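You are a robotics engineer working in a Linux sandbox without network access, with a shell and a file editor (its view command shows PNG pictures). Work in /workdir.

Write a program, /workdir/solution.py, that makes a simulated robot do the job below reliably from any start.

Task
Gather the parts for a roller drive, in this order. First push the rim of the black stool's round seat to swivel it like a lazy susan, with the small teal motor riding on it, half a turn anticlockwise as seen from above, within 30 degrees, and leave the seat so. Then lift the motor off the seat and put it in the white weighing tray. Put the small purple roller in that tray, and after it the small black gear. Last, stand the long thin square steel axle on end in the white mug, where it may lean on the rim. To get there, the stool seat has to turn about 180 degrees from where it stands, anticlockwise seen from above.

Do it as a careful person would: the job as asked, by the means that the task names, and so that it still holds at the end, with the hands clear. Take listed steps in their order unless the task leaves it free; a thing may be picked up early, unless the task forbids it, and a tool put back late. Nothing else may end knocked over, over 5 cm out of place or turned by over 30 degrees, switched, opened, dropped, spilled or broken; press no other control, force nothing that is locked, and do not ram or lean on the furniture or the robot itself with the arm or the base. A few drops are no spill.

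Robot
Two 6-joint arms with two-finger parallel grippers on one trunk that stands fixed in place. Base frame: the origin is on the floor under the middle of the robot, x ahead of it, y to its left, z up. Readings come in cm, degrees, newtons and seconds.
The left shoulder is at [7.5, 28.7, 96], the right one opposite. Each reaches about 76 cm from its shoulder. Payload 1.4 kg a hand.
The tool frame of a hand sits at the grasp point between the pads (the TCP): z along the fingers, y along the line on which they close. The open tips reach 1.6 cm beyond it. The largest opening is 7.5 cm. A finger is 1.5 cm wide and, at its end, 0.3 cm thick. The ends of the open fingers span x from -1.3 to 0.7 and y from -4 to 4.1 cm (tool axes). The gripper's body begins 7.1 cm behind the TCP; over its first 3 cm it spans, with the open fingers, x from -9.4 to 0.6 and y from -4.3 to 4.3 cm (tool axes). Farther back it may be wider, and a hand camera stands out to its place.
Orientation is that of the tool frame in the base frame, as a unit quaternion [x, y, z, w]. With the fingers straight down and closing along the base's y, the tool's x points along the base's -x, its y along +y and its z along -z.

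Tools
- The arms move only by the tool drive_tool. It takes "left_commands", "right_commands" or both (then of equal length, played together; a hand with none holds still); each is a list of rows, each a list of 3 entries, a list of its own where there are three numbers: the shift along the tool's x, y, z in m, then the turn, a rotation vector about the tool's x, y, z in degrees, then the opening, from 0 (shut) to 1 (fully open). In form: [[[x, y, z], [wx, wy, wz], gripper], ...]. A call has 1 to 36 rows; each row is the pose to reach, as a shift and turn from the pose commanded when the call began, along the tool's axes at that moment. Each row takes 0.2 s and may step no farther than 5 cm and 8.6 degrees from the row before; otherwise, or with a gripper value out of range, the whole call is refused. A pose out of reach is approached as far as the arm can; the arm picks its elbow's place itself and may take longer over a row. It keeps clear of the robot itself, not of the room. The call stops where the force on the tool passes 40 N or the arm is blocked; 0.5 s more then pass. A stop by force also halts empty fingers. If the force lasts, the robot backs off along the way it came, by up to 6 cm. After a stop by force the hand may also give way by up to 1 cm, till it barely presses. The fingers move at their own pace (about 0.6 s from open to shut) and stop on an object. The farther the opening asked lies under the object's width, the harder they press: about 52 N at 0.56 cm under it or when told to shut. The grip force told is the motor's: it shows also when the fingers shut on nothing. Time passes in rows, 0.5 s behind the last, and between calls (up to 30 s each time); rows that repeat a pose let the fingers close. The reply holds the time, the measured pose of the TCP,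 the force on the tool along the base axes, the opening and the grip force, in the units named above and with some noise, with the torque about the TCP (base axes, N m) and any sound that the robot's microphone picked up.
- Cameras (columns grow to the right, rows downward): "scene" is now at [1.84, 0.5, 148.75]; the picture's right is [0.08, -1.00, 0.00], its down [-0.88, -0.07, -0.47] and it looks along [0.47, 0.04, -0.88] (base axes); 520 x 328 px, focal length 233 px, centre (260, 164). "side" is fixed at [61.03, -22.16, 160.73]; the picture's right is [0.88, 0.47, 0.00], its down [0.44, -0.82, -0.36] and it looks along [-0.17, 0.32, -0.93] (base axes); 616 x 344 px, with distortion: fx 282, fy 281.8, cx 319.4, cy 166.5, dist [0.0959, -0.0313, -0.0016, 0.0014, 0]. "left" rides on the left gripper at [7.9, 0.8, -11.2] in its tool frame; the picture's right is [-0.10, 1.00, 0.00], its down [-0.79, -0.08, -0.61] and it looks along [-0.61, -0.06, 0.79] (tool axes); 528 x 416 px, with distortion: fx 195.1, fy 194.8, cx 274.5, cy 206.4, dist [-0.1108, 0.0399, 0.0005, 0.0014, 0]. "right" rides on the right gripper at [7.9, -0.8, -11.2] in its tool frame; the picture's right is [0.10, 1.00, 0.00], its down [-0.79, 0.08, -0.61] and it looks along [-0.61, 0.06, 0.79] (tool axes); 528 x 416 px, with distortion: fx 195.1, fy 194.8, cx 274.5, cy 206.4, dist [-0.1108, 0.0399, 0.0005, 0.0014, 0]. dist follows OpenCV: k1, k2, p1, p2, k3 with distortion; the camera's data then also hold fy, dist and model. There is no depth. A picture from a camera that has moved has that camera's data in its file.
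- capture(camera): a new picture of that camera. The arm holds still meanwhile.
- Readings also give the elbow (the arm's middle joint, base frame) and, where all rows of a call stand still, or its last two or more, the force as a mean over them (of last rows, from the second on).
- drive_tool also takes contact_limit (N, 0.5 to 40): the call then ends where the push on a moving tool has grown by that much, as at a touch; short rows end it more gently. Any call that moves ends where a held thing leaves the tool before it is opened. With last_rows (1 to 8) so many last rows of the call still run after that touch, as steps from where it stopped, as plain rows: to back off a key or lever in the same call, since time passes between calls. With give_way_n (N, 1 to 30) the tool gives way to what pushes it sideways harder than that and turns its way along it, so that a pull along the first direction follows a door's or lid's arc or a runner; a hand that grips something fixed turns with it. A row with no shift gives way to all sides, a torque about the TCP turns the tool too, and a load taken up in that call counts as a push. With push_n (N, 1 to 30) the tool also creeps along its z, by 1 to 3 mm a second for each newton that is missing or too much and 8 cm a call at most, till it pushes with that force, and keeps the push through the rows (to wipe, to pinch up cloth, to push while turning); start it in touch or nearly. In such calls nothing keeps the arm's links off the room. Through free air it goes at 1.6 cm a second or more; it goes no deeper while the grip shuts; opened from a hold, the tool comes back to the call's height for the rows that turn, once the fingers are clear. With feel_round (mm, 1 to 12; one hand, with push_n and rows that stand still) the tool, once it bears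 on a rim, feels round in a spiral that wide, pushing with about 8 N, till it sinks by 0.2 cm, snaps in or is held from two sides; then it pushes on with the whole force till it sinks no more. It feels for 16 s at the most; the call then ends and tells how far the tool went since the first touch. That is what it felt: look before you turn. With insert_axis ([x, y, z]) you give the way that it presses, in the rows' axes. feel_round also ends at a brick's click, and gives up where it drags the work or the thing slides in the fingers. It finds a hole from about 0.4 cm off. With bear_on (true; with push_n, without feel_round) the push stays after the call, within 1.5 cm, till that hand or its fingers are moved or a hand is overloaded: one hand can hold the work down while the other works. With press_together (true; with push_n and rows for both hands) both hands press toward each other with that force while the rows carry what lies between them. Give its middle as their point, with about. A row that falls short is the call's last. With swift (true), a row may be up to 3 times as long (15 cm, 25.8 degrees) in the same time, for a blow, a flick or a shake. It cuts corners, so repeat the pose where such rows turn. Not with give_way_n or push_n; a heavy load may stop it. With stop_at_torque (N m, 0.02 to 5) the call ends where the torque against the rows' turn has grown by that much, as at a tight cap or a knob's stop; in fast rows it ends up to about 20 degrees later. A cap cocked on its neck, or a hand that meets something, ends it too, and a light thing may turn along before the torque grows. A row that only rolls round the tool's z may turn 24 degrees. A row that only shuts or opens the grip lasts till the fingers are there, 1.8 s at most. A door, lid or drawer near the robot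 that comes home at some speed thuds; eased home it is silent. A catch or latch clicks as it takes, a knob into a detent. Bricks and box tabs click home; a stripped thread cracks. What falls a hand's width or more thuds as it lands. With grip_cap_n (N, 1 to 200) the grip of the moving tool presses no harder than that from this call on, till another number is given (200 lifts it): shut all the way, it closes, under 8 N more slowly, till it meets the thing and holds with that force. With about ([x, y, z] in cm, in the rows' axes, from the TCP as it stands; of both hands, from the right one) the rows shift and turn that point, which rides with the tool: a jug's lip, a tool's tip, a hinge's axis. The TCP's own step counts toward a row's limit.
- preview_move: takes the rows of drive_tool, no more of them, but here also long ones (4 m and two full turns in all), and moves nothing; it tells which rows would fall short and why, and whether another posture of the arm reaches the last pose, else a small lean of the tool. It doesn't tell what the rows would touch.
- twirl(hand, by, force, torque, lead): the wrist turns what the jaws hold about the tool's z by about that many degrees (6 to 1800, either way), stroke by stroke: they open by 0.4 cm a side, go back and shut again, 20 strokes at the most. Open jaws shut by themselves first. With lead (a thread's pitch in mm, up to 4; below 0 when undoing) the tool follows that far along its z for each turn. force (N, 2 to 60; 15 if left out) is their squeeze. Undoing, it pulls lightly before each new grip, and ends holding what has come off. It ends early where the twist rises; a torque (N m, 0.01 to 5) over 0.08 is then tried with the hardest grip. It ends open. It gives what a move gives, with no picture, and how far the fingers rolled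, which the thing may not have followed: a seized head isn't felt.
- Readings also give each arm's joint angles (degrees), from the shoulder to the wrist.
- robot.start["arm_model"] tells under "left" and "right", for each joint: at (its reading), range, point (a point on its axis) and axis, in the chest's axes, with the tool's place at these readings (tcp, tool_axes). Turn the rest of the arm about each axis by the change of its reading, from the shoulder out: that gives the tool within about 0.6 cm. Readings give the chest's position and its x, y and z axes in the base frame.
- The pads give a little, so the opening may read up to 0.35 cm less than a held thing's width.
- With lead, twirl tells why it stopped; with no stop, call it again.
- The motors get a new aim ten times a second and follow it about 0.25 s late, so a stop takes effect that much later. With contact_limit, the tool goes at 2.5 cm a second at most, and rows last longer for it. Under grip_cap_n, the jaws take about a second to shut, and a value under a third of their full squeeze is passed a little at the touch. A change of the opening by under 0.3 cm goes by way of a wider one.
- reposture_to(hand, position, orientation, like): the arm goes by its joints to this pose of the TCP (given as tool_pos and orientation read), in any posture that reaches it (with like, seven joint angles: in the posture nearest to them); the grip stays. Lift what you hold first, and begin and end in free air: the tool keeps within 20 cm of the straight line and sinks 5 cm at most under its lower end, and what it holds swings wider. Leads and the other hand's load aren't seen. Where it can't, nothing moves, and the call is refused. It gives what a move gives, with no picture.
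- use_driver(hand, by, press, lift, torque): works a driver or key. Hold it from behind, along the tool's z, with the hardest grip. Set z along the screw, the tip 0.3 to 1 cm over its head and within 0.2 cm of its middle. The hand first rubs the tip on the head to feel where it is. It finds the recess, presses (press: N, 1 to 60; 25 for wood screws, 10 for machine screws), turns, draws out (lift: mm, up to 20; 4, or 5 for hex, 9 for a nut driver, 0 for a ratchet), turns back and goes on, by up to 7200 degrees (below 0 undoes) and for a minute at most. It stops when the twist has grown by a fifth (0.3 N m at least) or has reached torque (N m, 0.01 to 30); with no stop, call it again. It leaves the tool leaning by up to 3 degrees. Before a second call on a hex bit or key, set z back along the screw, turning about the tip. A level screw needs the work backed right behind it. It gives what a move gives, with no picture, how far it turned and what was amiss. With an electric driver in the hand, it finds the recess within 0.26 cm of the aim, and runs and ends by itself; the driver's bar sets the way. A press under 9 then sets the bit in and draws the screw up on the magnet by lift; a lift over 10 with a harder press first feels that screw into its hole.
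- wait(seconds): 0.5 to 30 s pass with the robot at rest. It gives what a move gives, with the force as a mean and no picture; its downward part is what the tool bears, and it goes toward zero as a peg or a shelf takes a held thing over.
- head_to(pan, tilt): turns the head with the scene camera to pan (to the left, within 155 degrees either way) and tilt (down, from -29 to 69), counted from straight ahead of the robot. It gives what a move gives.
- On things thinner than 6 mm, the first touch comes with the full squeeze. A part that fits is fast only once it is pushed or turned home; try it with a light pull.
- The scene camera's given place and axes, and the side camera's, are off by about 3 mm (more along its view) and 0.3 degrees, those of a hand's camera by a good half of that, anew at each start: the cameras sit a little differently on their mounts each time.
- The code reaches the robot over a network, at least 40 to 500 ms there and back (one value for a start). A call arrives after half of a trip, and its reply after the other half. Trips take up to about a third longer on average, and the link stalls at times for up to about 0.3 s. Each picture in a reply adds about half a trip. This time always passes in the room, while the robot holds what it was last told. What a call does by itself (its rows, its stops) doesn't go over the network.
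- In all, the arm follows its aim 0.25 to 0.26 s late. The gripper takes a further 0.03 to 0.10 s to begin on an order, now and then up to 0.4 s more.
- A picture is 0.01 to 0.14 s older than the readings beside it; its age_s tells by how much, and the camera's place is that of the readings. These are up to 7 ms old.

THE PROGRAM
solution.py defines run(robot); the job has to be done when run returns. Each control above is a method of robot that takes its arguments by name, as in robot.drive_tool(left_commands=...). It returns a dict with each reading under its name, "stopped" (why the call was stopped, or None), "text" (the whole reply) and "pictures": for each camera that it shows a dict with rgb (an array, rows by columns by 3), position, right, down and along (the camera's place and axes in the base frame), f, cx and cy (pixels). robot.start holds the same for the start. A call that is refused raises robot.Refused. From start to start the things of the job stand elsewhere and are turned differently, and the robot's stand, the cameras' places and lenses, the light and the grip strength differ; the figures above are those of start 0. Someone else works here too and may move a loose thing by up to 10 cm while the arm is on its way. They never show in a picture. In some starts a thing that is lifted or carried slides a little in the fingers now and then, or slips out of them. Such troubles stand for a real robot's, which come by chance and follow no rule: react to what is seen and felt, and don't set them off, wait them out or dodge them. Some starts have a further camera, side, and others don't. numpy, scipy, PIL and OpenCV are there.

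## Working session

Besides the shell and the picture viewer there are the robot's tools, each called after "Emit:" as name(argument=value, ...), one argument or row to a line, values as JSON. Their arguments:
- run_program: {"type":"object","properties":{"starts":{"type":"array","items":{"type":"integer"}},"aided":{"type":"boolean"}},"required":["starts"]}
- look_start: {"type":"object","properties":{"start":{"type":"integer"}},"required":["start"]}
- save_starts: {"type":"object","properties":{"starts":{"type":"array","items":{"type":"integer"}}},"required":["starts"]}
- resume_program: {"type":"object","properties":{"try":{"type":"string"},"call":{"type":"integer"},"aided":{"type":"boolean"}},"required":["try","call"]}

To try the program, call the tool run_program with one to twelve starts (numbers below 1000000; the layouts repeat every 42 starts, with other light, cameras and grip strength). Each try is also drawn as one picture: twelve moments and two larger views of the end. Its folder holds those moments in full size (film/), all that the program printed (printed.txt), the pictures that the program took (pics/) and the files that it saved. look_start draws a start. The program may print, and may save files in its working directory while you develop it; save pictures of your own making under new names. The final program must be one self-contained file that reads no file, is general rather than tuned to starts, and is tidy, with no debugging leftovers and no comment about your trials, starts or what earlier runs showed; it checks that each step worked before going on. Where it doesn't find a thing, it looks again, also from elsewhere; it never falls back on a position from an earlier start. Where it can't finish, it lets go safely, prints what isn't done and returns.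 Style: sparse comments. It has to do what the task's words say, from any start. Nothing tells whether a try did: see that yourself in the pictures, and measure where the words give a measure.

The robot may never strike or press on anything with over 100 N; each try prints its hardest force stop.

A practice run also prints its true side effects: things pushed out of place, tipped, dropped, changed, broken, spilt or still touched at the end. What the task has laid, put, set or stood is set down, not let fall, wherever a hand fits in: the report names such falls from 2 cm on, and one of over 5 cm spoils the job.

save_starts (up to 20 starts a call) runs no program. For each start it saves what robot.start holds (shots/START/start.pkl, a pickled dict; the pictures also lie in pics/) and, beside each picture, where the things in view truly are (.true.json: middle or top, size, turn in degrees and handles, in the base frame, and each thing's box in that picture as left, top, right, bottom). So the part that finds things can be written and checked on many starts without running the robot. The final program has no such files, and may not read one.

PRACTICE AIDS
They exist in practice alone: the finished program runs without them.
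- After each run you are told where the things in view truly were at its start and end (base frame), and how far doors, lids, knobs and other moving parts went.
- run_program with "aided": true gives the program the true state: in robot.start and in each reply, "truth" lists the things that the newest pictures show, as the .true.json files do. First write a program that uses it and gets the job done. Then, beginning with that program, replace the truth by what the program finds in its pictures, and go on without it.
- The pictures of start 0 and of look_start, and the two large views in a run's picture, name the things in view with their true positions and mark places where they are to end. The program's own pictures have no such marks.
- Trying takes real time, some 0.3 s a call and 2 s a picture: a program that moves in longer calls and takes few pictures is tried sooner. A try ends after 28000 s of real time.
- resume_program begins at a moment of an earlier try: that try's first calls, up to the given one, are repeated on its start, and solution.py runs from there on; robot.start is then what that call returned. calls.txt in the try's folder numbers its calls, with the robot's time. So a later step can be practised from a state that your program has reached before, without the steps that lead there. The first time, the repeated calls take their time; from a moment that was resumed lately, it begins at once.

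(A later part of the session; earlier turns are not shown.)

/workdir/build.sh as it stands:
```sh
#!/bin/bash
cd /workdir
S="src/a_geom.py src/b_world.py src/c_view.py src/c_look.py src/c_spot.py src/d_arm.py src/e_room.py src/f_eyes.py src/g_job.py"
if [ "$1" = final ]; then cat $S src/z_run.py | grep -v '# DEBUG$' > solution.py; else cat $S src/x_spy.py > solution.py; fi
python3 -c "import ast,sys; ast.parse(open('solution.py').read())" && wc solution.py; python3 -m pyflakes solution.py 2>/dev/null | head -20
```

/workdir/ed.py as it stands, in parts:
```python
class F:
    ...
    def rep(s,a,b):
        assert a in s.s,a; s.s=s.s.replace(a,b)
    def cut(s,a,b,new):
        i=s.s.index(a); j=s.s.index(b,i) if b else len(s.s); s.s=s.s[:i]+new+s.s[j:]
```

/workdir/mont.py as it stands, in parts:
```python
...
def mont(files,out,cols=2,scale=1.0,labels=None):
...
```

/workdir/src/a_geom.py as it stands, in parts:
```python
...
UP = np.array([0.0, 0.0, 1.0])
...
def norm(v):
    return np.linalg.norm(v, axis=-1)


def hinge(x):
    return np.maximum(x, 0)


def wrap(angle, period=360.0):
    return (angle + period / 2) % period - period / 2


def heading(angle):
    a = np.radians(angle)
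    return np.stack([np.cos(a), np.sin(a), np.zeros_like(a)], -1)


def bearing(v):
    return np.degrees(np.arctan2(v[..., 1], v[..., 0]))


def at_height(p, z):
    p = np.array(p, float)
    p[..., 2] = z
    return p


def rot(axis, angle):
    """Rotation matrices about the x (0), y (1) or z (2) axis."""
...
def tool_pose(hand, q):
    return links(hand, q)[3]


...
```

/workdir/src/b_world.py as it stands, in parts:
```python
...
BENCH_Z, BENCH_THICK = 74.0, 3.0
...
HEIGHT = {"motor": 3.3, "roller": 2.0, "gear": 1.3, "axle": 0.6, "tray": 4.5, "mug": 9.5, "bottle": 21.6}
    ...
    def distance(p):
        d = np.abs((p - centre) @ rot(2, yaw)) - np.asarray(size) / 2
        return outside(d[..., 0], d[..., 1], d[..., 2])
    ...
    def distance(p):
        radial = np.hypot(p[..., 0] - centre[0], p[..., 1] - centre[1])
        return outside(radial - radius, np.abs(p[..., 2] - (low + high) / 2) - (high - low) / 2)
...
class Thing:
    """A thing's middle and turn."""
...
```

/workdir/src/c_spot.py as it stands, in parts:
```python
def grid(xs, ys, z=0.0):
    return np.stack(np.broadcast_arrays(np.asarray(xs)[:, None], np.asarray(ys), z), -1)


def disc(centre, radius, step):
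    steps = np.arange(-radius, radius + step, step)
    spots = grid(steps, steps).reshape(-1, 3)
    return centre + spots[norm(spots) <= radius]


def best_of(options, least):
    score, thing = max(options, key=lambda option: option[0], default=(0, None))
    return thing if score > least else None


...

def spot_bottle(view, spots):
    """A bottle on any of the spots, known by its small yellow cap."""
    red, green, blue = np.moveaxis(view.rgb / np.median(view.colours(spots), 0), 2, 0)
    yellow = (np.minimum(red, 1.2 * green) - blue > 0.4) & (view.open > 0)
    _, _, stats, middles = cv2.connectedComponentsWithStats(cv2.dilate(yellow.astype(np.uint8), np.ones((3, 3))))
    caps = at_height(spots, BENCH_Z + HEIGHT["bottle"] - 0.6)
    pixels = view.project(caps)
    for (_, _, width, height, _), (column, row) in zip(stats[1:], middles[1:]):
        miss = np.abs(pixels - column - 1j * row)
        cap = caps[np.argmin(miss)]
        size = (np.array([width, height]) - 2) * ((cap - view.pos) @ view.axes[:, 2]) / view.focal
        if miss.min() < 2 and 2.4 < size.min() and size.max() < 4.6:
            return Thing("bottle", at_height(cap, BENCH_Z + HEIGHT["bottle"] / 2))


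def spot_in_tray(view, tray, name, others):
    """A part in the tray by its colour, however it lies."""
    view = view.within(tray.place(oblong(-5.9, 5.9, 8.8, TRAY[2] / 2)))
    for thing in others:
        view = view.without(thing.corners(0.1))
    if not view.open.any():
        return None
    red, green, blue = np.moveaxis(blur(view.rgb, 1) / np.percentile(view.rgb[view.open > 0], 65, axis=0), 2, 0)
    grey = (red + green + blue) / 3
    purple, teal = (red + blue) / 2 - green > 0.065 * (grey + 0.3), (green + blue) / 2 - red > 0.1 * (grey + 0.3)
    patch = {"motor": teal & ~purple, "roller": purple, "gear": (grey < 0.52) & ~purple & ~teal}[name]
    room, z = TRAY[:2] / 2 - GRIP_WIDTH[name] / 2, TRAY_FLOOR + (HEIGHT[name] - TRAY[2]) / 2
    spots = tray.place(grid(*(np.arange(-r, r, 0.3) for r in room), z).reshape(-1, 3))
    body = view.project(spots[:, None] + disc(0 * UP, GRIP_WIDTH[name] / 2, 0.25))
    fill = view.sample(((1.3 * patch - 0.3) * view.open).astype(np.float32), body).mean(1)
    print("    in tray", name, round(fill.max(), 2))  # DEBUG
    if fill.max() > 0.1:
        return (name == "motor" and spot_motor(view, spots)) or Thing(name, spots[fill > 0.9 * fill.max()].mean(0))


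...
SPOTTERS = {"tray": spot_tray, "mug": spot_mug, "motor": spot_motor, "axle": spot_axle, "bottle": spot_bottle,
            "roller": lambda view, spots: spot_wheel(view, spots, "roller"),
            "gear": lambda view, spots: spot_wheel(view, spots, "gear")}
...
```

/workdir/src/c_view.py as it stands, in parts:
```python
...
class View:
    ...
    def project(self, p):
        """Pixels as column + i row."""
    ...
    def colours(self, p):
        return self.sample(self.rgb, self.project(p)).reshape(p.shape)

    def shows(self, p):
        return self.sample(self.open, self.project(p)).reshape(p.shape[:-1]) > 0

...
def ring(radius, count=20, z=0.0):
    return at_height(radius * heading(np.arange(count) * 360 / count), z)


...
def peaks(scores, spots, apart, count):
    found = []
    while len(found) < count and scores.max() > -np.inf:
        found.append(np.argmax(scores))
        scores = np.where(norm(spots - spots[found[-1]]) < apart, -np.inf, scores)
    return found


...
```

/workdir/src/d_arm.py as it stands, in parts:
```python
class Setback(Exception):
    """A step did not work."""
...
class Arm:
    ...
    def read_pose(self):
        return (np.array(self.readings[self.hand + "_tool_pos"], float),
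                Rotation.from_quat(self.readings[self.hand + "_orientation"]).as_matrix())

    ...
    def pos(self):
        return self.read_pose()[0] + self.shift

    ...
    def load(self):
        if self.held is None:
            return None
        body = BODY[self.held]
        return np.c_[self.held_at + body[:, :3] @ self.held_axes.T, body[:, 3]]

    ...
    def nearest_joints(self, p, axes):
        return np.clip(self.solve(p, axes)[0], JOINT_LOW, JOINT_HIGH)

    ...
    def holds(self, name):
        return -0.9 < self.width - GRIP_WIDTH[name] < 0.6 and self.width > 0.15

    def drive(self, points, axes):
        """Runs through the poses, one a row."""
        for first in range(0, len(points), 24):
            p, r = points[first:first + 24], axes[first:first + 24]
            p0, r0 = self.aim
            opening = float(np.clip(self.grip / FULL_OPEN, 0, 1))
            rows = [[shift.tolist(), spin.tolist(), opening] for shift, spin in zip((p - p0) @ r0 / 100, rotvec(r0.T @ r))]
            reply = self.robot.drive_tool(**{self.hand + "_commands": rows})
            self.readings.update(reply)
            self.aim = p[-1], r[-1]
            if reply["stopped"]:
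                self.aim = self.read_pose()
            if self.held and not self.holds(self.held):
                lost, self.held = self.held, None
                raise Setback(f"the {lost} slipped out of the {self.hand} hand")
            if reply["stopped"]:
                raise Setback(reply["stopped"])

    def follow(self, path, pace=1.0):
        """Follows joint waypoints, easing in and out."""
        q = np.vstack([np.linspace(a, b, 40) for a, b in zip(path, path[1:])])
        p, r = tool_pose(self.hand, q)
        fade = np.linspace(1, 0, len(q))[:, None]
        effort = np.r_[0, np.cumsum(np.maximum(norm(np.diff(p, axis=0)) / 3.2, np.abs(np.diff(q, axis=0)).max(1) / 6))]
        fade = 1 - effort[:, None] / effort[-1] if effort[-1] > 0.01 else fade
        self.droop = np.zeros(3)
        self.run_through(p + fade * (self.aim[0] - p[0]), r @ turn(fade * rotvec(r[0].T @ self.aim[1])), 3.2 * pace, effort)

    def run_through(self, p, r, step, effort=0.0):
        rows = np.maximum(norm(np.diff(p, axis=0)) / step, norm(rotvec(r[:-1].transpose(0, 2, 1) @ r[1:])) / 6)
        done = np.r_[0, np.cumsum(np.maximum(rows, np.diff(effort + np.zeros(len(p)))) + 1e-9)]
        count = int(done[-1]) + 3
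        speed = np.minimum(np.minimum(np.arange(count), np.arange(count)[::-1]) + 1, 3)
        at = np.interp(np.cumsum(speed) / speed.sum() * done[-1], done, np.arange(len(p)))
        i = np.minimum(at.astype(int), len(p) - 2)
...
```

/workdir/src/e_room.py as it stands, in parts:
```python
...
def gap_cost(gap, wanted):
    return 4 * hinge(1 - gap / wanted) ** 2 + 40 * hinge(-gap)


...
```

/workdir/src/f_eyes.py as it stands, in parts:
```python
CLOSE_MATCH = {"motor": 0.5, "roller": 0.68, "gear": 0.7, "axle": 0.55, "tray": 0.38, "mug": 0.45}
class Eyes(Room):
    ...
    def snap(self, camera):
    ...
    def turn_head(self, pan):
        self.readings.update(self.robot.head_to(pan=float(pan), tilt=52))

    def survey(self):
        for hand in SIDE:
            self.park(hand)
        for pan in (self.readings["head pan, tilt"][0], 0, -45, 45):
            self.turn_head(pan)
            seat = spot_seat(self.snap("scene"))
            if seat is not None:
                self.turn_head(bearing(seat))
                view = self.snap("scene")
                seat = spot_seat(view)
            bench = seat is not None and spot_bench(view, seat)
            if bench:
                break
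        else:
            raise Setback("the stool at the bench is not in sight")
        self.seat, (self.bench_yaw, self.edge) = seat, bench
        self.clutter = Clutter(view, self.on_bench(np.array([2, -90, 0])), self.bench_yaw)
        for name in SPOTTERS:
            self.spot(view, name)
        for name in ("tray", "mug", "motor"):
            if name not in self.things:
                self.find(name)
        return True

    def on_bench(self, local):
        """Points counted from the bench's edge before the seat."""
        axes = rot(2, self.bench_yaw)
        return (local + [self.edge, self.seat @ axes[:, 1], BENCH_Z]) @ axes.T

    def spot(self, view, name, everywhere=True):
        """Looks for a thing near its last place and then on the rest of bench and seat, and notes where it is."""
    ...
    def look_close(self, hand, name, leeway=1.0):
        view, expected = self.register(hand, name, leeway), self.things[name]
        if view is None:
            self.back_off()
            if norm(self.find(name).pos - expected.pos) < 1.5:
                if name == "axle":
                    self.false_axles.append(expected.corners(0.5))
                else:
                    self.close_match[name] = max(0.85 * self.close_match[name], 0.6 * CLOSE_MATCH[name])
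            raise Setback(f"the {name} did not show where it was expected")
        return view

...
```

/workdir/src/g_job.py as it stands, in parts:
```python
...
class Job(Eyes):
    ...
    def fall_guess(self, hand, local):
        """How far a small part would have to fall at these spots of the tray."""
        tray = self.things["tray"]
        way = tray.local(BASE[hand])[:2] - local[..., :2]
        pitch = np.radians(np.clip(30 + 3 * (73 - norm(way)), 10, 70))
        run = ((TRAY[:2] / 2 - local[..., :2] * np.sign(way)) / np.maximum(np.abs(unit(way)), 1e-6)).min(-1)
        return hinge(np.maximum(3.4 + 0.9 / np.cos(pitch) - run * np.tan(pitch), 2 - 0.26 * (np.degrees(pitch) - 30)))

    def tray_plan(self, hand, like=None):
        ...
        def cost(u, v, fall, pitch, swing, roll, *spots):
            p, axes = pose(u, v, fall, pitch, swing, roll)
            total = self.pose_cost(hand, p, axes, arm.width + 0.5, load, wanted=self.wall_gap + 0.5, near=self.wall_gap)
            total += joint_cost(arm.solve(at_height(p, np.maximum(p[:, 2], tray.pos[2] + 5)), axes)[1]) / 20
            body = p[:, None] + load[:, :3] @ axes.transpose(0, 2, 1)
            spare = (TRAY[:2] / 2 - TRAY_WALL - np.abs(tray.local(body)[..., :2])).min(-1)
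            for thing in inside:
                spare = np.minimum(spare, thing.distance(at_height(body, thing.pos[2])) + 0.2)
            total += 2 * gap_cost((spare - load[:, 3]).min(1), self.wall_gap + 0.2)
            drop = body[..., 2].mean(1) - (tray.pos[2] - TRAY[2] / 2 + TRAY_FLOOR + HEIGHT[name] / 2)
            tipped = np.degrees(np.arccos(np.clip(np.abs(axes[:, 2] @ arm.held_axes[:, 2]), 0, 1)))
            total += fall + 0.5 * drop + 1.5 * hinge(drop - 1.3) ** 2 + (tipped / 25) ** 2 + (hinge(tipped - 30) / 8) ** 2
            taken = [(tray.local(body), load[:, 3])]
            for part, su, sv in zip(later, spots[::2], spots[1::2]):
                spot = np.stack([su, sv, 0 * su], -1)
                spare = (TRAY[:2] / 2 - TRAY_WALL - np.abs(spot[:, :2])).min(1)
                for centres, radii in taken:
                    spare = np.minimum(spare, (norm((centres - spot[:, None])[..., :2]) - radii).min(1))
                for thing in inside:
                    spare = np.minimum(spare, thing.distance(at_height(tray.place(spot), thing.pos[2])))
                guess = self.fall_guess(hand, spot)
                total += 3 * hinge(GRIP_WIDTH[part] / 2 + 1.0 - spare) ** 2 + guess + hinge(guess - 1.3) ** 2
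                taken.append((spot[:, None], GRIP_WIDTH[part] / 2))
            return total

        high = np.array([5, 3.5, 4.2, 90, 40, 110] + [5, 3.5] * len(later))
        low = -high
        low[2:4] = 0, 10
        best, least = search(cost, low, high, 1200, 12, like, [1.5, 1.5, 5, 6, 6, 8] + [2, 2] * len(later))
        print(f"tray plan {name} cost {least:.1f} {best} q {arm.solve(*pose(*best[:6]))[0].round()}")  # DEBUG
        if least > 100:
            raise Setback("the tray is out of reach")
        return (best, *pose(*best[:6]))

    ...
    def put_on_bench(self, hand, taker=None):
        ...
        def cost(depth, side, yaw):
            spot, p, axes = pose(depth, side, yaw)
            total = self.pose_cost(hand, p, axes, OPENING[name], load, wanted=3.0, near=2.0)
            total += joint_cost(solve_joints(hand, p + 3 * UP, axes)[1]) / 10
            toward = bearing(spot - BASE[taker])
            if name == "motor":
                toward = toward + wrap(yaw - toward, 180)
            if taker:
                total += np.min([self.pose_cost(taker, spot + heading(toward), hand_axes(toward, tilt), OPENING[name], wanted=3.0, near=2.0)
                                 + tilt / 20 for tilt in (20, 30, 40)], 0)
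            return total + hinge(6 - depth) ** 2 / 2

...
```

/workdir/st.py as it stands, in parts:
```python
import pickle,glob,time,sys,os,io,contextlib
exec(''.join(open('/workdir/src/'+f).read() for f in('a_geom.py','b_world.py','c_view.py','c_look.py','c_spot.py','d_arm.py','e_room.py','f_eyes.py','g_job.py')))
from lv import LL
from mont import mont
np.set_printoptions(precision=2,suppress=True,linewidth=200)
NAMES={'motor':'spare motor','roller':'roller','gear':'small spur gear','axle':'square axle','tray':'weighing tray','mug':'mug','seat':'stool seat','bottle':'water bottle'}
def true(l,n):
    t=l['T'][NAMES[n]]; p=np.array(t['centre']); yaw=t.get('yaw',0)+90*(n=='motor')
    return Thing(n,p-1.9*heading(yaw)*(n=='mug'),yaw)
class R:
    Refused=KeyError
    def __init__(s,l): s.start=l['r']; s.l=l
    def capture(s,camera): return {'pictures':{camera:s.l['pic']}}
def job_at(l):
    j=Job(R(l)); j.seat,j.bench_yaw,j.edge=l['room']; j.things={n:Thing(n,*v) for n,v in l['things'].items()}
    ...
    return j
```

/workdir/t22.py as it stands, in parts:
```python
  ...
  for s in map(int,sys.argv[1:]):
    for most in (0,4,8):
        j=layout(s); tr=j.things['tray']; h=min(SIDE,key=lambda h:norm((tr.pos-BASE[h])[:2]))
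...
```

Emit:
resume_program(
  try="013_start54",
  call=84,
)

```text
start 54: the program ran to its end; ended at 203 s after 3 calls; force stops 0; side effects: none; picture: runs/016_start54/film.png
truly, at the start (base frame, cm): stool seat middle [50.0, -5.0, 46.3], turned to -0.0 degrees (shut 0.0, open 360.0); spare motor middle [53.2, 2.5, 51.1], turned -19.0 degrees; weighing tray middle [77.9, 7.5, 76.2], turned 139.0 degrees; roller middle [59.1, -13.8, 75.0], turned 69.0 degrees; small spur gear middle [60.0, -6.6, 74.6], turned -95.0 degrees; square axle middle [72.1, -25.0, 74.3], turned 0.0 degrees; mug middle [59.8, 16.3, 78.7], turned -24.0 degrees; lid middle [62.0, 30.0, 95.0], turned -90.0 degrees
truly, at the end (base frame, cm): stool seat middle [50.0, -5.0, 46.3], turned to 179.3 degrees (shut 0.0, open 360.0); spare motor middle [77.2, 6.9, 75.9], turned -90.0 degrees; weighing tray middle [78.1, 7.3, 76.2], turned 139.0 degrees; roller middle [59.1, -13.8, 75.0], turned 69.0 degrees; small spur gear middle [60.0, -6.6, 74.6], turned -95.0 degrees; square axle middle [72.1, -25.0, 74.3], turned 0.0 degrees; mug middle [59.8, 16.3, 78.7], turned -24.0 degrees; sponge middle [74.0, 25.0, 75.6]; computer mouse middle [98.9, 7.4, 75.9], turned -28.0 degrees; water bottle middle [62.0, 30.0, 84.6], turned -90.0 degrees; claw button middle [79.9, -19.1, 78.4], slid to -0.0 (shut 0.0, open 0.2); lid middle [62.0, 30.0, 95.0], turned -90.0 degrees; conveyor button middle [83.9, -18.4, 78.4], slid to -0.0 (shut 0.0, open 0.2); game controller middle [81.7, -17.8, 75.9], turned -170.0 degrees; controller power button middle [82.1, -19.8, 78.4], slid to -0.0 (shut 0.0, open 0.2); lift stick middle [77.6, -21.3, 79.7], turned to -0.0 degrees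 (shut -24.0, open 24.0)
truly, parts that move: stool seat turns from 0 (shut) to 360 (open) degrees: -0 at the start, -0 to 179.3 on the way, 179.3 at the end; claw button slides from 0 (shut) to 2 (open) mm: -0 at the start, -0 to -0 on the way, -0 at the end; conveyor button slides from 0 (shut) to 2 (open) mm: -0 at the start, -0 to -0 on the way, -0 at the end; controller power button slides from 0 (shut) to 2 (open) mm: -0 at the start, -0 to -0 on the way, -0 at the end; lift stick turns from -24 (shut) to 24 (open) degrees: -0 at the start, -0 to -0 on the way, -0 at the end
[76.05, 8.13, 79.16] [75.35, 8.29, 81.31]
```

```bash
cd /workdir && cat ed.py mont.py && cat > t23.py <<'E'
from st import *
ims=[];lab=[]
for run in sorted(glob.glob('runs/01[23]*/log.pkl')):
    L=pickle.load(open(run,'rb')); l=L[2]; j=job_at(l); v=j.snap('scene')
    b=at_height(true(l,'seat').pos+rot(2,j.bench_yaw)@[12,35,0],88); c=v.project(b); k=v.focal[0]/norm(b-v.pos); k=240/30/k
    ims.append(cv2.warpAffine(l['pic']['rgb'][:,:,::-1].copy(),np.array([[k,0,120-k*c.real],[0,k,120-k*c.imag]]),(240,240),flags=cv2.INTER_CUBIC))
    sp=j.on_bench(grid(np.arange(0.5,44,.6),np.arange(-45,45,.6),10.8).reshape(-1,3)); t=spot_bottle(v,sp[v.shows(sp)])
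    lab.append(run[9:-8]+' '+(str((t.pos-b)[:2].round(1)) if t else 'NONE'))
mont(ims,'v/m.png',6,1,lab)
E
python3 t23.py
```

```text
class F:
    def __init__(s,p): s.p='/workdir/src/'+p; s.s=open(s.p).read()
    def __enter__(s): return s
    def __exit__(s,t,*a):
        if t is None: open(s.p,'w').write(s.s)
    def rep(s,a,b):
        assert a in s.s,a; s.s=s.s.replace(a,b)
    def cut(s,a,b,new):
        i=s.s.index(a); j=s.s.index(b,i) if b else len(s.s); s.s=s.s[:i]+new+s.s[j:]
import cv2,sys,numpy as np
def mont(files,out,cols=2,scale=1.0,labels=None):
    ims=[cv2.imread(f) if isinstance(f,str) else f for f in files]
    ims=[cv2.resize(i,None,fx=scale,fy=scale,interpolation=cv2.INTER_CUBIC if scale>1 else cv2.INTER_AREA) for i in ims]
    h=max(i.shape[0] for i in ims);w=max(i.shape[1] for i in ims)
    rows=(len(ims)+cols-1)//cols
    M=np.zeros((rows*h,cols*w,3),np.uint8)
    for k,i in enumerate(ims):
        r,c=divmod(k,cols);M[r*h:r*h+i.shape[0],c*w:c*w+i.shape[1]]=i
        l=labels[k] if labels else (files[k][-28:] if isinstance(files[k],str) else '')
        cv2.putText(M,l,(c*w+3,r*h+12),0,0.4,(0,255,255),1)
    cv2.imwrite(out,M)
if __name__=='__main__':
    mont(sys.argv[4:],sys.argv[1],int(sys.argv[2]),float(sys.argv[3]))
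```

View /workdir/v/m.png

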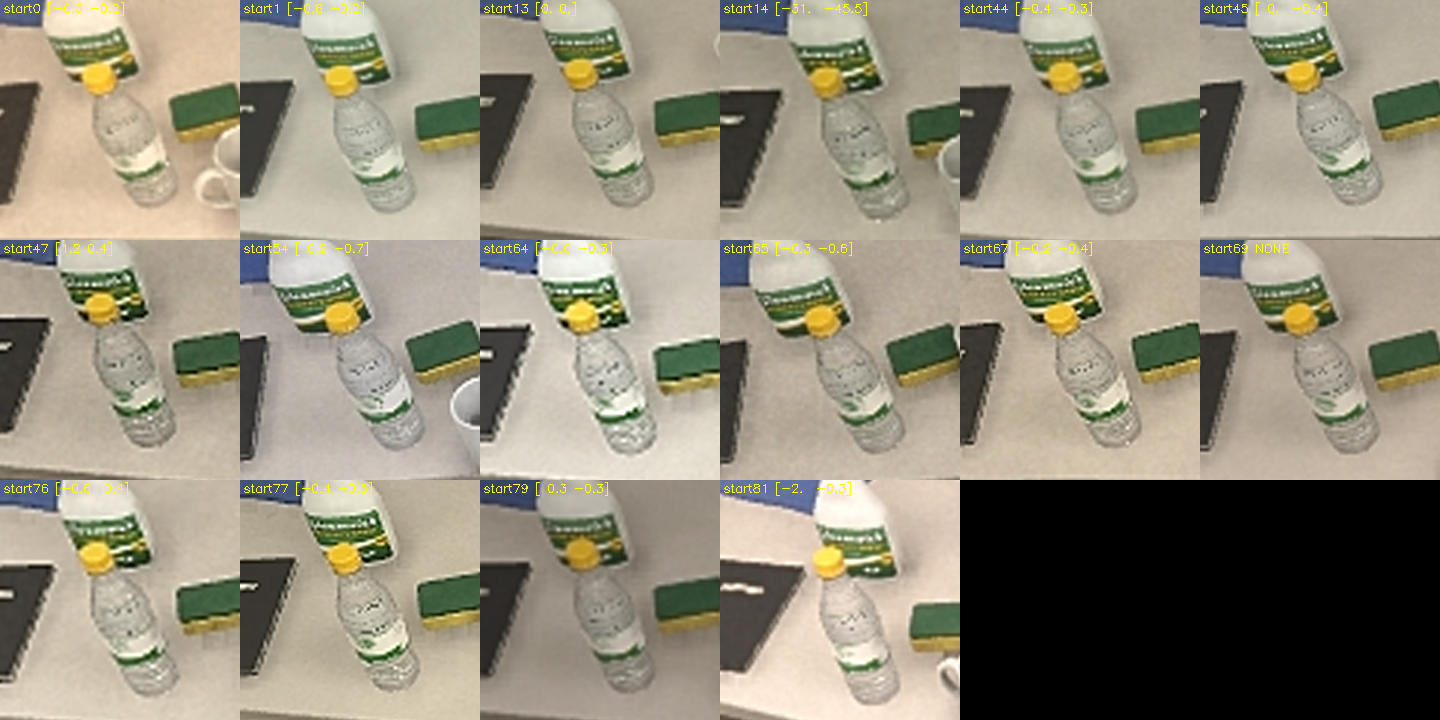

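```bash
cd /workdir && python3 - <<'E'
from ed import F
with F('c_spot.py') as f:
    f.cut('def spot_bottle','def spot_in_tray','''def spot_bottle(view, spots):
    """A clear bottle on any of the spots, known by its small yellow cap."""
    def yellow(around):
        p = at_height(spots, BENCH_Z + HEIGHT["bottle"] - 0.6)[:, None] + around
        red, green, blue = np.moveaxis(view.colours(p) / np.median(view.colours(spots), 0), -1, 0)
        return (np.clip((np.minimum(red, 1.2 * green) - blue) / 0.7, 0, 1) * view.shows(p)).mean(1)

    scores = yellow(disc(0 * UP, 1.5, 0.5)) - yellow(ring(2.8))
    print("   bottle", scores[peaks(scores, spots, 5, 3)])  # DEBUG
    return best_of([(scores.max(), Thing("bottle", spots[np.argmax(scores)]))], 0.5)


''')
E
cat > t23.py <<'E'
from st import *
for run in sorted(glob.glob('runs/0*/log.pkl')):
    L=pickle.load(open(run,'rb'))
    if 'room' not in L[0]: continue
    o=[]
    for l in [l for l in L[2:] if l['cam']=='scene'][:3]:
        j=job_at(l); v=j.snap('scene')
        b=at_height(true(l,'seat').pos+rot(2,j.bench_yaw)@[12,35,0],95)
        sp=j.on_bench(grid(np.arange(0.5,44,.6),np.arange(-45,45,.6),10.8).reshape(-1,3))
        with contextlib.redirect_stdout(io.StringIO()) as f: t=spot_bottle(v,sp[v.shows(sp)])
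        o.append(f.getvalue().strip()[7:]+(str(norm((t.pos-b)[:2]).round(1)) if t else 'NONE')+'H'*(not v.shows(b[None]).all()))
    print(run[5:-8],*o)
E
python3 t23.py
```

```text
012_start0 [0.83 0.6  0.6 ]0.4 [0.83 0.6  0.6 ]0.4 [0.83 0.61 0.6 ]0.4
012_start1 [0.85 0.68 0.67]0.8 [0.85 0.68 0.67]0.8 [0.85 0.68 0.67]0.8
012_start13 [0.82 0.67 0.65]0.0 [0.82 0.67 0.65]0.0 [0.82 0.67 0.65]0.0
012_start14 [0.75 0.74 0.17]55.2 [0.78 0.74 0.16]55.8 [0.8  0.74 0.17]55.8
013_start44 [0.74 0.67 0.66]0.5 [0.74 0.67 0.66]1.4 [0.74 0.67 0.66]1.4
013_start45 [0.84 0.68 0.62]0.4 [0.84 0.68 0.61]0.4 [0.84 0.68 0.61]0.4
013_start47 [0.71 0.67 0.6 ]1.3 [0.72 0.67 0.59]1.3 [0.71 0.68 0.59]1.3
013_start54 [0.78 0.67 0.64]0.8 [0.78 0.66 0.64]0.8 [0.78 0.66 0.64]0.8
013_start64 [0.74 0.63 0.59]0.6 [0.74 0.62 0.59]0.6 [0.74 0.63 0.57]0.6
013_start65 [0.77 0.65 0.65]1.1 [0.76 0.67 0.64]0.7 [0.76 0.67 0.63]1.1
013_start67 [0.85 0.66 0.62]0.4 [0.85 0.67 0.62]0.4 [0.85 0.67 0.62]0.4
013_start69 [0.71 0.65 0.65]0.7 [0.71 0.65 0.65]0.7 [0.7  0.65 0.65]0.7
013_start76 [0.76 0.71 0.22]0.7 [0.75 0.72 0.25]0.7 [0.75 0.71 0.21]0.7
013_start77 [0.85 0.65 0.6 ]0.7 [0.85 0.65 0.6 ]0.7 [0.85 0.65 0.6 ]0.7
013_start79 [0.72 0.63 0.61]0.5 [0.72 0.63 0.62]0.5 [0.72 0.63 0.61]0.5
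013_start81 [0.7  0.66 0.62]2.4 [0.7  0.65 0.62]2.4 [0.7  0.65 0.62]2.5
```

```bash
cd /workdir && cat > t24.py <<'E'
from st import *
P=[]
for run in sorted(glob.glob('runs/01[23]*/log.pkl')):
    l=pickle.load(open(run,'rb'))[2]; j=job_at(l); v=j.snap('scene')
    b=at_height(true(l,'seat').pos+rot(2,j.bench_yaw)@[12,35,0],74)
    sp=j.on_bench(grid(np.arange(0.5,44,.6),np.arange(-45,45,.6),10.8).reshape(-1,3)); w=np.median(v.colours(sp[v.shows(sp)]),0)
    z=np.arange(0.5,17,1.0); p=b+3.1*heading(bearing(v.pos-b)+np.array([-25,0,25]))+z[:,None,None]*UP
    P.append((v.colours(p)/w).mean(1))
for zz,m,s in zip(z,np.mean(P,0),np.std(P,0)): print(zz,m,s)
E
python3 t24.py
```

```text
0.5 [0.91 0.91 0.92] [0.09 0.09 0.09]
1.5 [0.9  0.91 0.92] [0.04 0.05 0.05]
2.5 [0.91 0.93 0.95] [0.04 0.05 0.05]
3.5 [0.91 0.94 0.95] [0.05 0.05 0.06]
4.5 [0.87 0.89 0.89] [0.04 0.04 0.05]
5.5 [0.84 0.89 0.87] [0.16 0.13 0.18]
6.5 [0.64 0.77 0.66] [0.18 0.15 0.2 ]
7.5 [0.71 0.84 0.73] [0.24 0.21 0.27]
8.5 [1.07 1.14 1.12] [0.19 0.17 0.21]
9.5 [1.04 1.1  1.1 ] [0.08 0.07 0.08]
10.5 [0.99 1.06 1.05] [0.07 0.07 0.07]
11.5 [0.89 0.94 0.94] [0.07 0.08 0.08]
12.5 [0.91 0.95 0.97] [0.04 0.04 0.05]
13.5 [0.92 0.96 0.98] [0.03 0.03 0.03]
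14.5 [0.96 1.   1.02] [0.04 0.04 0.05]
15.5 [0.92 0.96 0.98] [0.09 0.09 0.1 ]
16.5 [0.95 0.98 1.  ] [0.06 0.06 0.06]
```

```bash
cd /workdir && python3 - <<'E'
from ed import F
with F('c_spot.py') as f:
    f.cut('def spot_bottle','def spot_in_tray','''def spot_bottle(view, spots):
    """A clear bottle on any of the spots, known by its small yellow cap and the green band of its label."""
    def seen(offsets):
        p = spots[:, None] + offsets
        return np.moveaxis(view.colours(p) / np.median(view.colours(spots), 0), -1, 0) * view.shows(p)

    def yellow(offsets):
        red, green, blue = seen(offsets + (HEIGHT["bottle"] / 2 - 0.6) * UP)
        return np.clip((np.minimum(red, 1.2 * green) - blue) / 0.7, 0, 1).mean(1)

    red, green, blue = seen(3.1 * heading(bearing(view.pos - spots))[:, None] + np.outer(np.arange(-9, 4, 0.5), UP))
    band = np.clip(green - np.maximum(red, blue), 0, 0.12)[:, 5:15].max(1)
    scores = yellow(disc(0 * UP, 1.5, 0.5)) - yellow(ring(2.8)) + 2 * band - np.median(np.abs(blue - 0.95), 1)
    print("   bottle", scores[peaks(scores, spots, 5, 3)])  # DEBUG
    return best_of([(scores.max(), Thing("bottle", spots[np.argmax(scores)]))], 0.65)


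''')
E
python3 t23.py
```

```text
012_start0 [1.02 0.48 0.41]0.4 [1.01 0.49 0.42]0.4 [1.01 0.49 0.42]0.4
012_start1 [1.02 0.57 0.51]0.8 [1.02 0.57 0.5 ]0.8 [1.02 0.57 0.51]0.8
012_start13 [0.98 0.55 0.45]0.0 [0.98 0.56 0.45]0.0 [0.98 0.56 0.45]0.0
012_start14 [0.9  0.66 0.17]1.7 [0.89 0.69 0.17]1.7 [0.9  0.71 0.16]1.7
013_start44 [0.91 0.53 0.47]0.5 [0.91 0.54 0.46]0.5 [0.91 0.53 0.46]0.5
013_start45 [1.02 0.48 0.45]0.4 [1.01 0.49 0.43]0.4 [1.02 0.49 0.43]0.4
013_start47 [0.87 0.63 0.43]0.7 [0.85 0.63 0.42]1.3 [0.86 0.64 0.41]0.7
013_start54 [0.95 0.49 0.46]0.8 [0.95 0.5  0.5 ]0.8 [0.95 0.5  0.5 ]0.8
013_start64 [0.87 0.57 0.39]0.6 [0.87 0.57 0.39]0.6 [0.87 0.57 0.38]0.6
013_start65 [0.94 0.46 0.46]1.1 [0.94 0.5  0.47]1.1 [0.93 0.52 0.49]1.1
013_start67 [1.02 0.53 0.43]0.4 [1.01 0.52 0.41]0.4 [1.   0.55 0.42]0.4
013_start69 [0.88 0.52 0.46]0.7 [0.88 0.51 0.47]0.7 [0.88 0.51 0.47]0.7
013_start76 [0.93 0.65 0.16]0.7 [0.93 0.66 0.17]0.7 [0.92 0.65 0.15]0.7
013_start77 [1.01 0.57 0.38]0.7 [1.01 0.58 0.38]0.7 [1.01 0.57 0.38]0.7
013_start79 [0.85 0.54 0.41]0.5 [0.83 0.56 0.41]0.5 [0.85 0.53 0.41]0.5
013_start81 [0.87 0.61 0.44]2.4 [0.87 0.61 0.44]2.4 [0.86 0.61 0.43]2.5
```

```bash
cd /workdir && python3 - <<'E'
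from ed import F
with F('c_spot.py') as f:
    f.rep('''    print("   bottle", scores[peaks(scores, spots, 5, 3)])  # DEBUG\n''','')
    f.rep('spots[np.argmax(scores)]))], 0.65)','spots[np.argmax(scores)]))], 0.72)')
with F('f_eyes.py') as f:
    f.rep('''        for name in SPOTTERS:
            self.spot(view, name)
''','''        for aside in (14, -14, 0):
            if all([name in self.things or self.spot(view, name) for name in SPOTTERS]):
                break
            self.turn_head(bearing(seat) + aside)
            view = self.snap("scene")
''')
    f.rep('0.6 * CLOSE_MATCH[name]','0.72 * CLOSE_MATCH[name]')
with F('d_arm.py') as f:
    f.cut('''            self.aim = p[-1], r[-1]
''','    def follow','''            self.aim = p[-1], r[-1]
            behind = norm(self.read_pose()[0] - p[-1])
            cut_short = reply["stopped"] or "out of reach" in reply["text"] or behind > 6
            if cut_short:
                print("  CUT", round(behind, 1), [line for line in reply["text"].splitlines() if "out of reach" in line])  # DEBUG
                self.regain_aim()
            if self.held and not self.holds(self.held):
                lost, self.held = self.held, None
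                raise Setback(f"the {lost} slipped out of the {self.hand} hand")
            if reply["stopped"] or (cut_short and behind > 3):
                raise Setback(reply["stopped"] or f"the {self.hand} arm fell short")

    def regain_aim(self):
        """Rows count from the commanded pose, which is unknown after a move was cut short; this sets it anew."""
        self.aim = self.read_pose()
        p, axes = tool_pose(self.hand, self.nearest_joints(self.pos + 0.7 * UP, self.axes))
        like = list(self.readings[self.hand + "_joint angles"])
        like[3] = max(like[3], SURE_ELBOW)
        with contextlib.suppress(self.robot.Refused):
            reply = self.robot.reposture_to(hand=self.hand, position=p.tolist(), like=like,
                                            orientation=Rotation.from_matrix(axes).as_quat().tolist())
            self.readings.update(reply)
            self.aim = self.read_pose() if reply["stopped"] else (p, axes)

''')
with F('g_job.py') as f:
    f.rep('''            toward = bearing(spot - BASE[taker])
            if name == "motor":
                toward = toward + wrap(yaw - toward, 180)
            if taker:
''','''            if taker:
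                toward = bearing(spot - BASE[taker])
                toward += wrap(yaw - toward, 180) * (name == "motor")
''')
    f.rep('''        return hinge(np.maximum(3.4 + 0.9 / np.cos(pitch) - run * np.tan(pitch), 2 - 0.26 * (np.degrees(pitch) - 30)))
''','''        fall = np.maximum(3.4 + 0.9 / np.cos(pitch) - run * np.tan(pitch), 2 - 0.26 * (np.degrees(pitch) - 30))
        return hinge(fall) + hinge(norm(way) - 74)
''')
    f.rep('''            for thing in inside:
                spare = np.minimum(spare, thing.distance(at_height(body, thing.pos[2])) + 0.2)
            total += 2 * gap_cost((spare - load[:, 3]).min(1), self.wall_gap + 0.2)
''','''            total += 2 * gap_cost((spare - load[:, 3]).min(1), self.wall_gap + 0.2)
            for thing in inside:
                total += 6 * np.clip(0.6 - (thing.distance(at_height(body, thing.pos[2])) - load[:, 3]).min(1), 0, 2.5)
''')
    f.rep('high = np.array([5, 3.5, 4.2, 90, 40, 110]','high = np.array([5, 3.5, 4.2, 90, 40, 45]')
E
sed -i 's/for most in (0,4,8)/for most in (0,4)/' t22.py
export OMP_NUM_THREADS=1; python3 t22.py 26 35 22 12 > o1.txt & python3 t22.py 23 36 27 5 > o2.txt; wait; cat o1.txt o2.txt
```

```text
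26 0 [0. 0.] room 5.6 d 75.8  25.8 f2.8 p22 r  -9 e31 |  26.3 f3.0 p29 r -17 e31 |  34.8 f4.2 p21 r  16 e30
26 4 [-3.5  1.5] room 4.4 d 72.0   8.5 f1.5 p26 r -16 e31 |   8.5 f1.9 p40 r  -9 e33 |  20.9 f2.8 p33 r  -3 e54
35 0 [0. 0.] room 6.8 d 75.5  30.7 f3.1 p19 r -29 e29 |  27.2 f2.9 p27 r -16 e31 |  28.4 f4.0 p20 r  32 e29
35 4 [-4.  0.] room 2.8 d 71.6   8.8 f1.6 p28 r -21 e31 |  19.4 f3.0 p31 r -20 e30 |  22.1 f3.1 p28 r -20 e31
22 0 [0. 0.] room 3.2 d 75.3  24.6 f1.6 p26 r   5 e31 |  32.2 f3.6 p27 r  13 e32 |  35.5 f4.1 p30 r -14 e32
22 4 [-4.  0.] room 1.7 d 71.4   8.9 f0.8 p37 r -10 e34 |  18.8 f3.1 p27 r -32 e32 |  28.3 f3.5 p36 r -20 e32
12 0 [0. 0.] room 7.5 d 75.3  24.5 f2.6 p20 r -25 e30 |  26.6 f3.3 p34 r -11 e31 |  22.8 f3.2 p28 r  25 e31
12 4 [-3.5  1.5] room 3.9 d 71.6  10.0 f1.6 p29 r -10 e32 |  13.5 f2.8 p37 r -31 e32 |  20.2 f3.4 p36 r -10 e32
23 0 [0. 0.] room 4.4 d 75.2  21.6 f1.7 p26 r  -1 e33 |  29.6 f3.1 p31 r   9 e36 |  34.9 f4.1 p21 r   4 e30
23 4 [-3.5  1.5] room 3.1 d 71.4   7.9 f0.8 p36 r  -7 e38 |  18.4 f2.9 p35 r  10 e35 |  21.3 f3.7 p21 r -23 e29
36 0 [0. 0.] room 3.6 d 75.1  23.6 f2.8 p22 r -20 e31 |  22.3 f3.1 p29 r -18 e32 |  33.5 f4.2 p20 r  12 e30
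36 4 [-4.  0.] room 2.8 d 71.2   4.2 f1.2 p31 r -15 e32 |   6.6 f2.0 p40 r -14 e33 |  12.0 f2.4 p29 r  13 e31
27 0 [0. 0.] room 4.0 d 74.5  43.8 f4.2 p15 r  39 e30 |  34.1 f3.9 p26 r -39 e31 |  44.6 f4.5 p27 r  11 e31
27 4 [-2.  0.] room 2.1 d 72.6  28.7 f3.6 p26 r   7 e33 |  30.0 f3.6 p30 r -21 e33 |  44.2 f4.3 p29 r   3 e31
5 0 [0. 0.] room 6.1 d 73.9  20.9 f2.4 p23 r  14 e31 |  28.1 f3.7 p22 r -10 e31 |  30.2 f3.2 p25 r -21 e29
5 4 [-4.  0.] room 2.3 d 69.9  16.4 f2.7 p36 r  -0 e32 |  17.3 f3.0 p34 r -34 e32 |  23.5 f3.2 p28 r -27 e32
```

```bash
cd /workdir && ./build.sh
```

```text
 1873 11160 92025 solution.py
```

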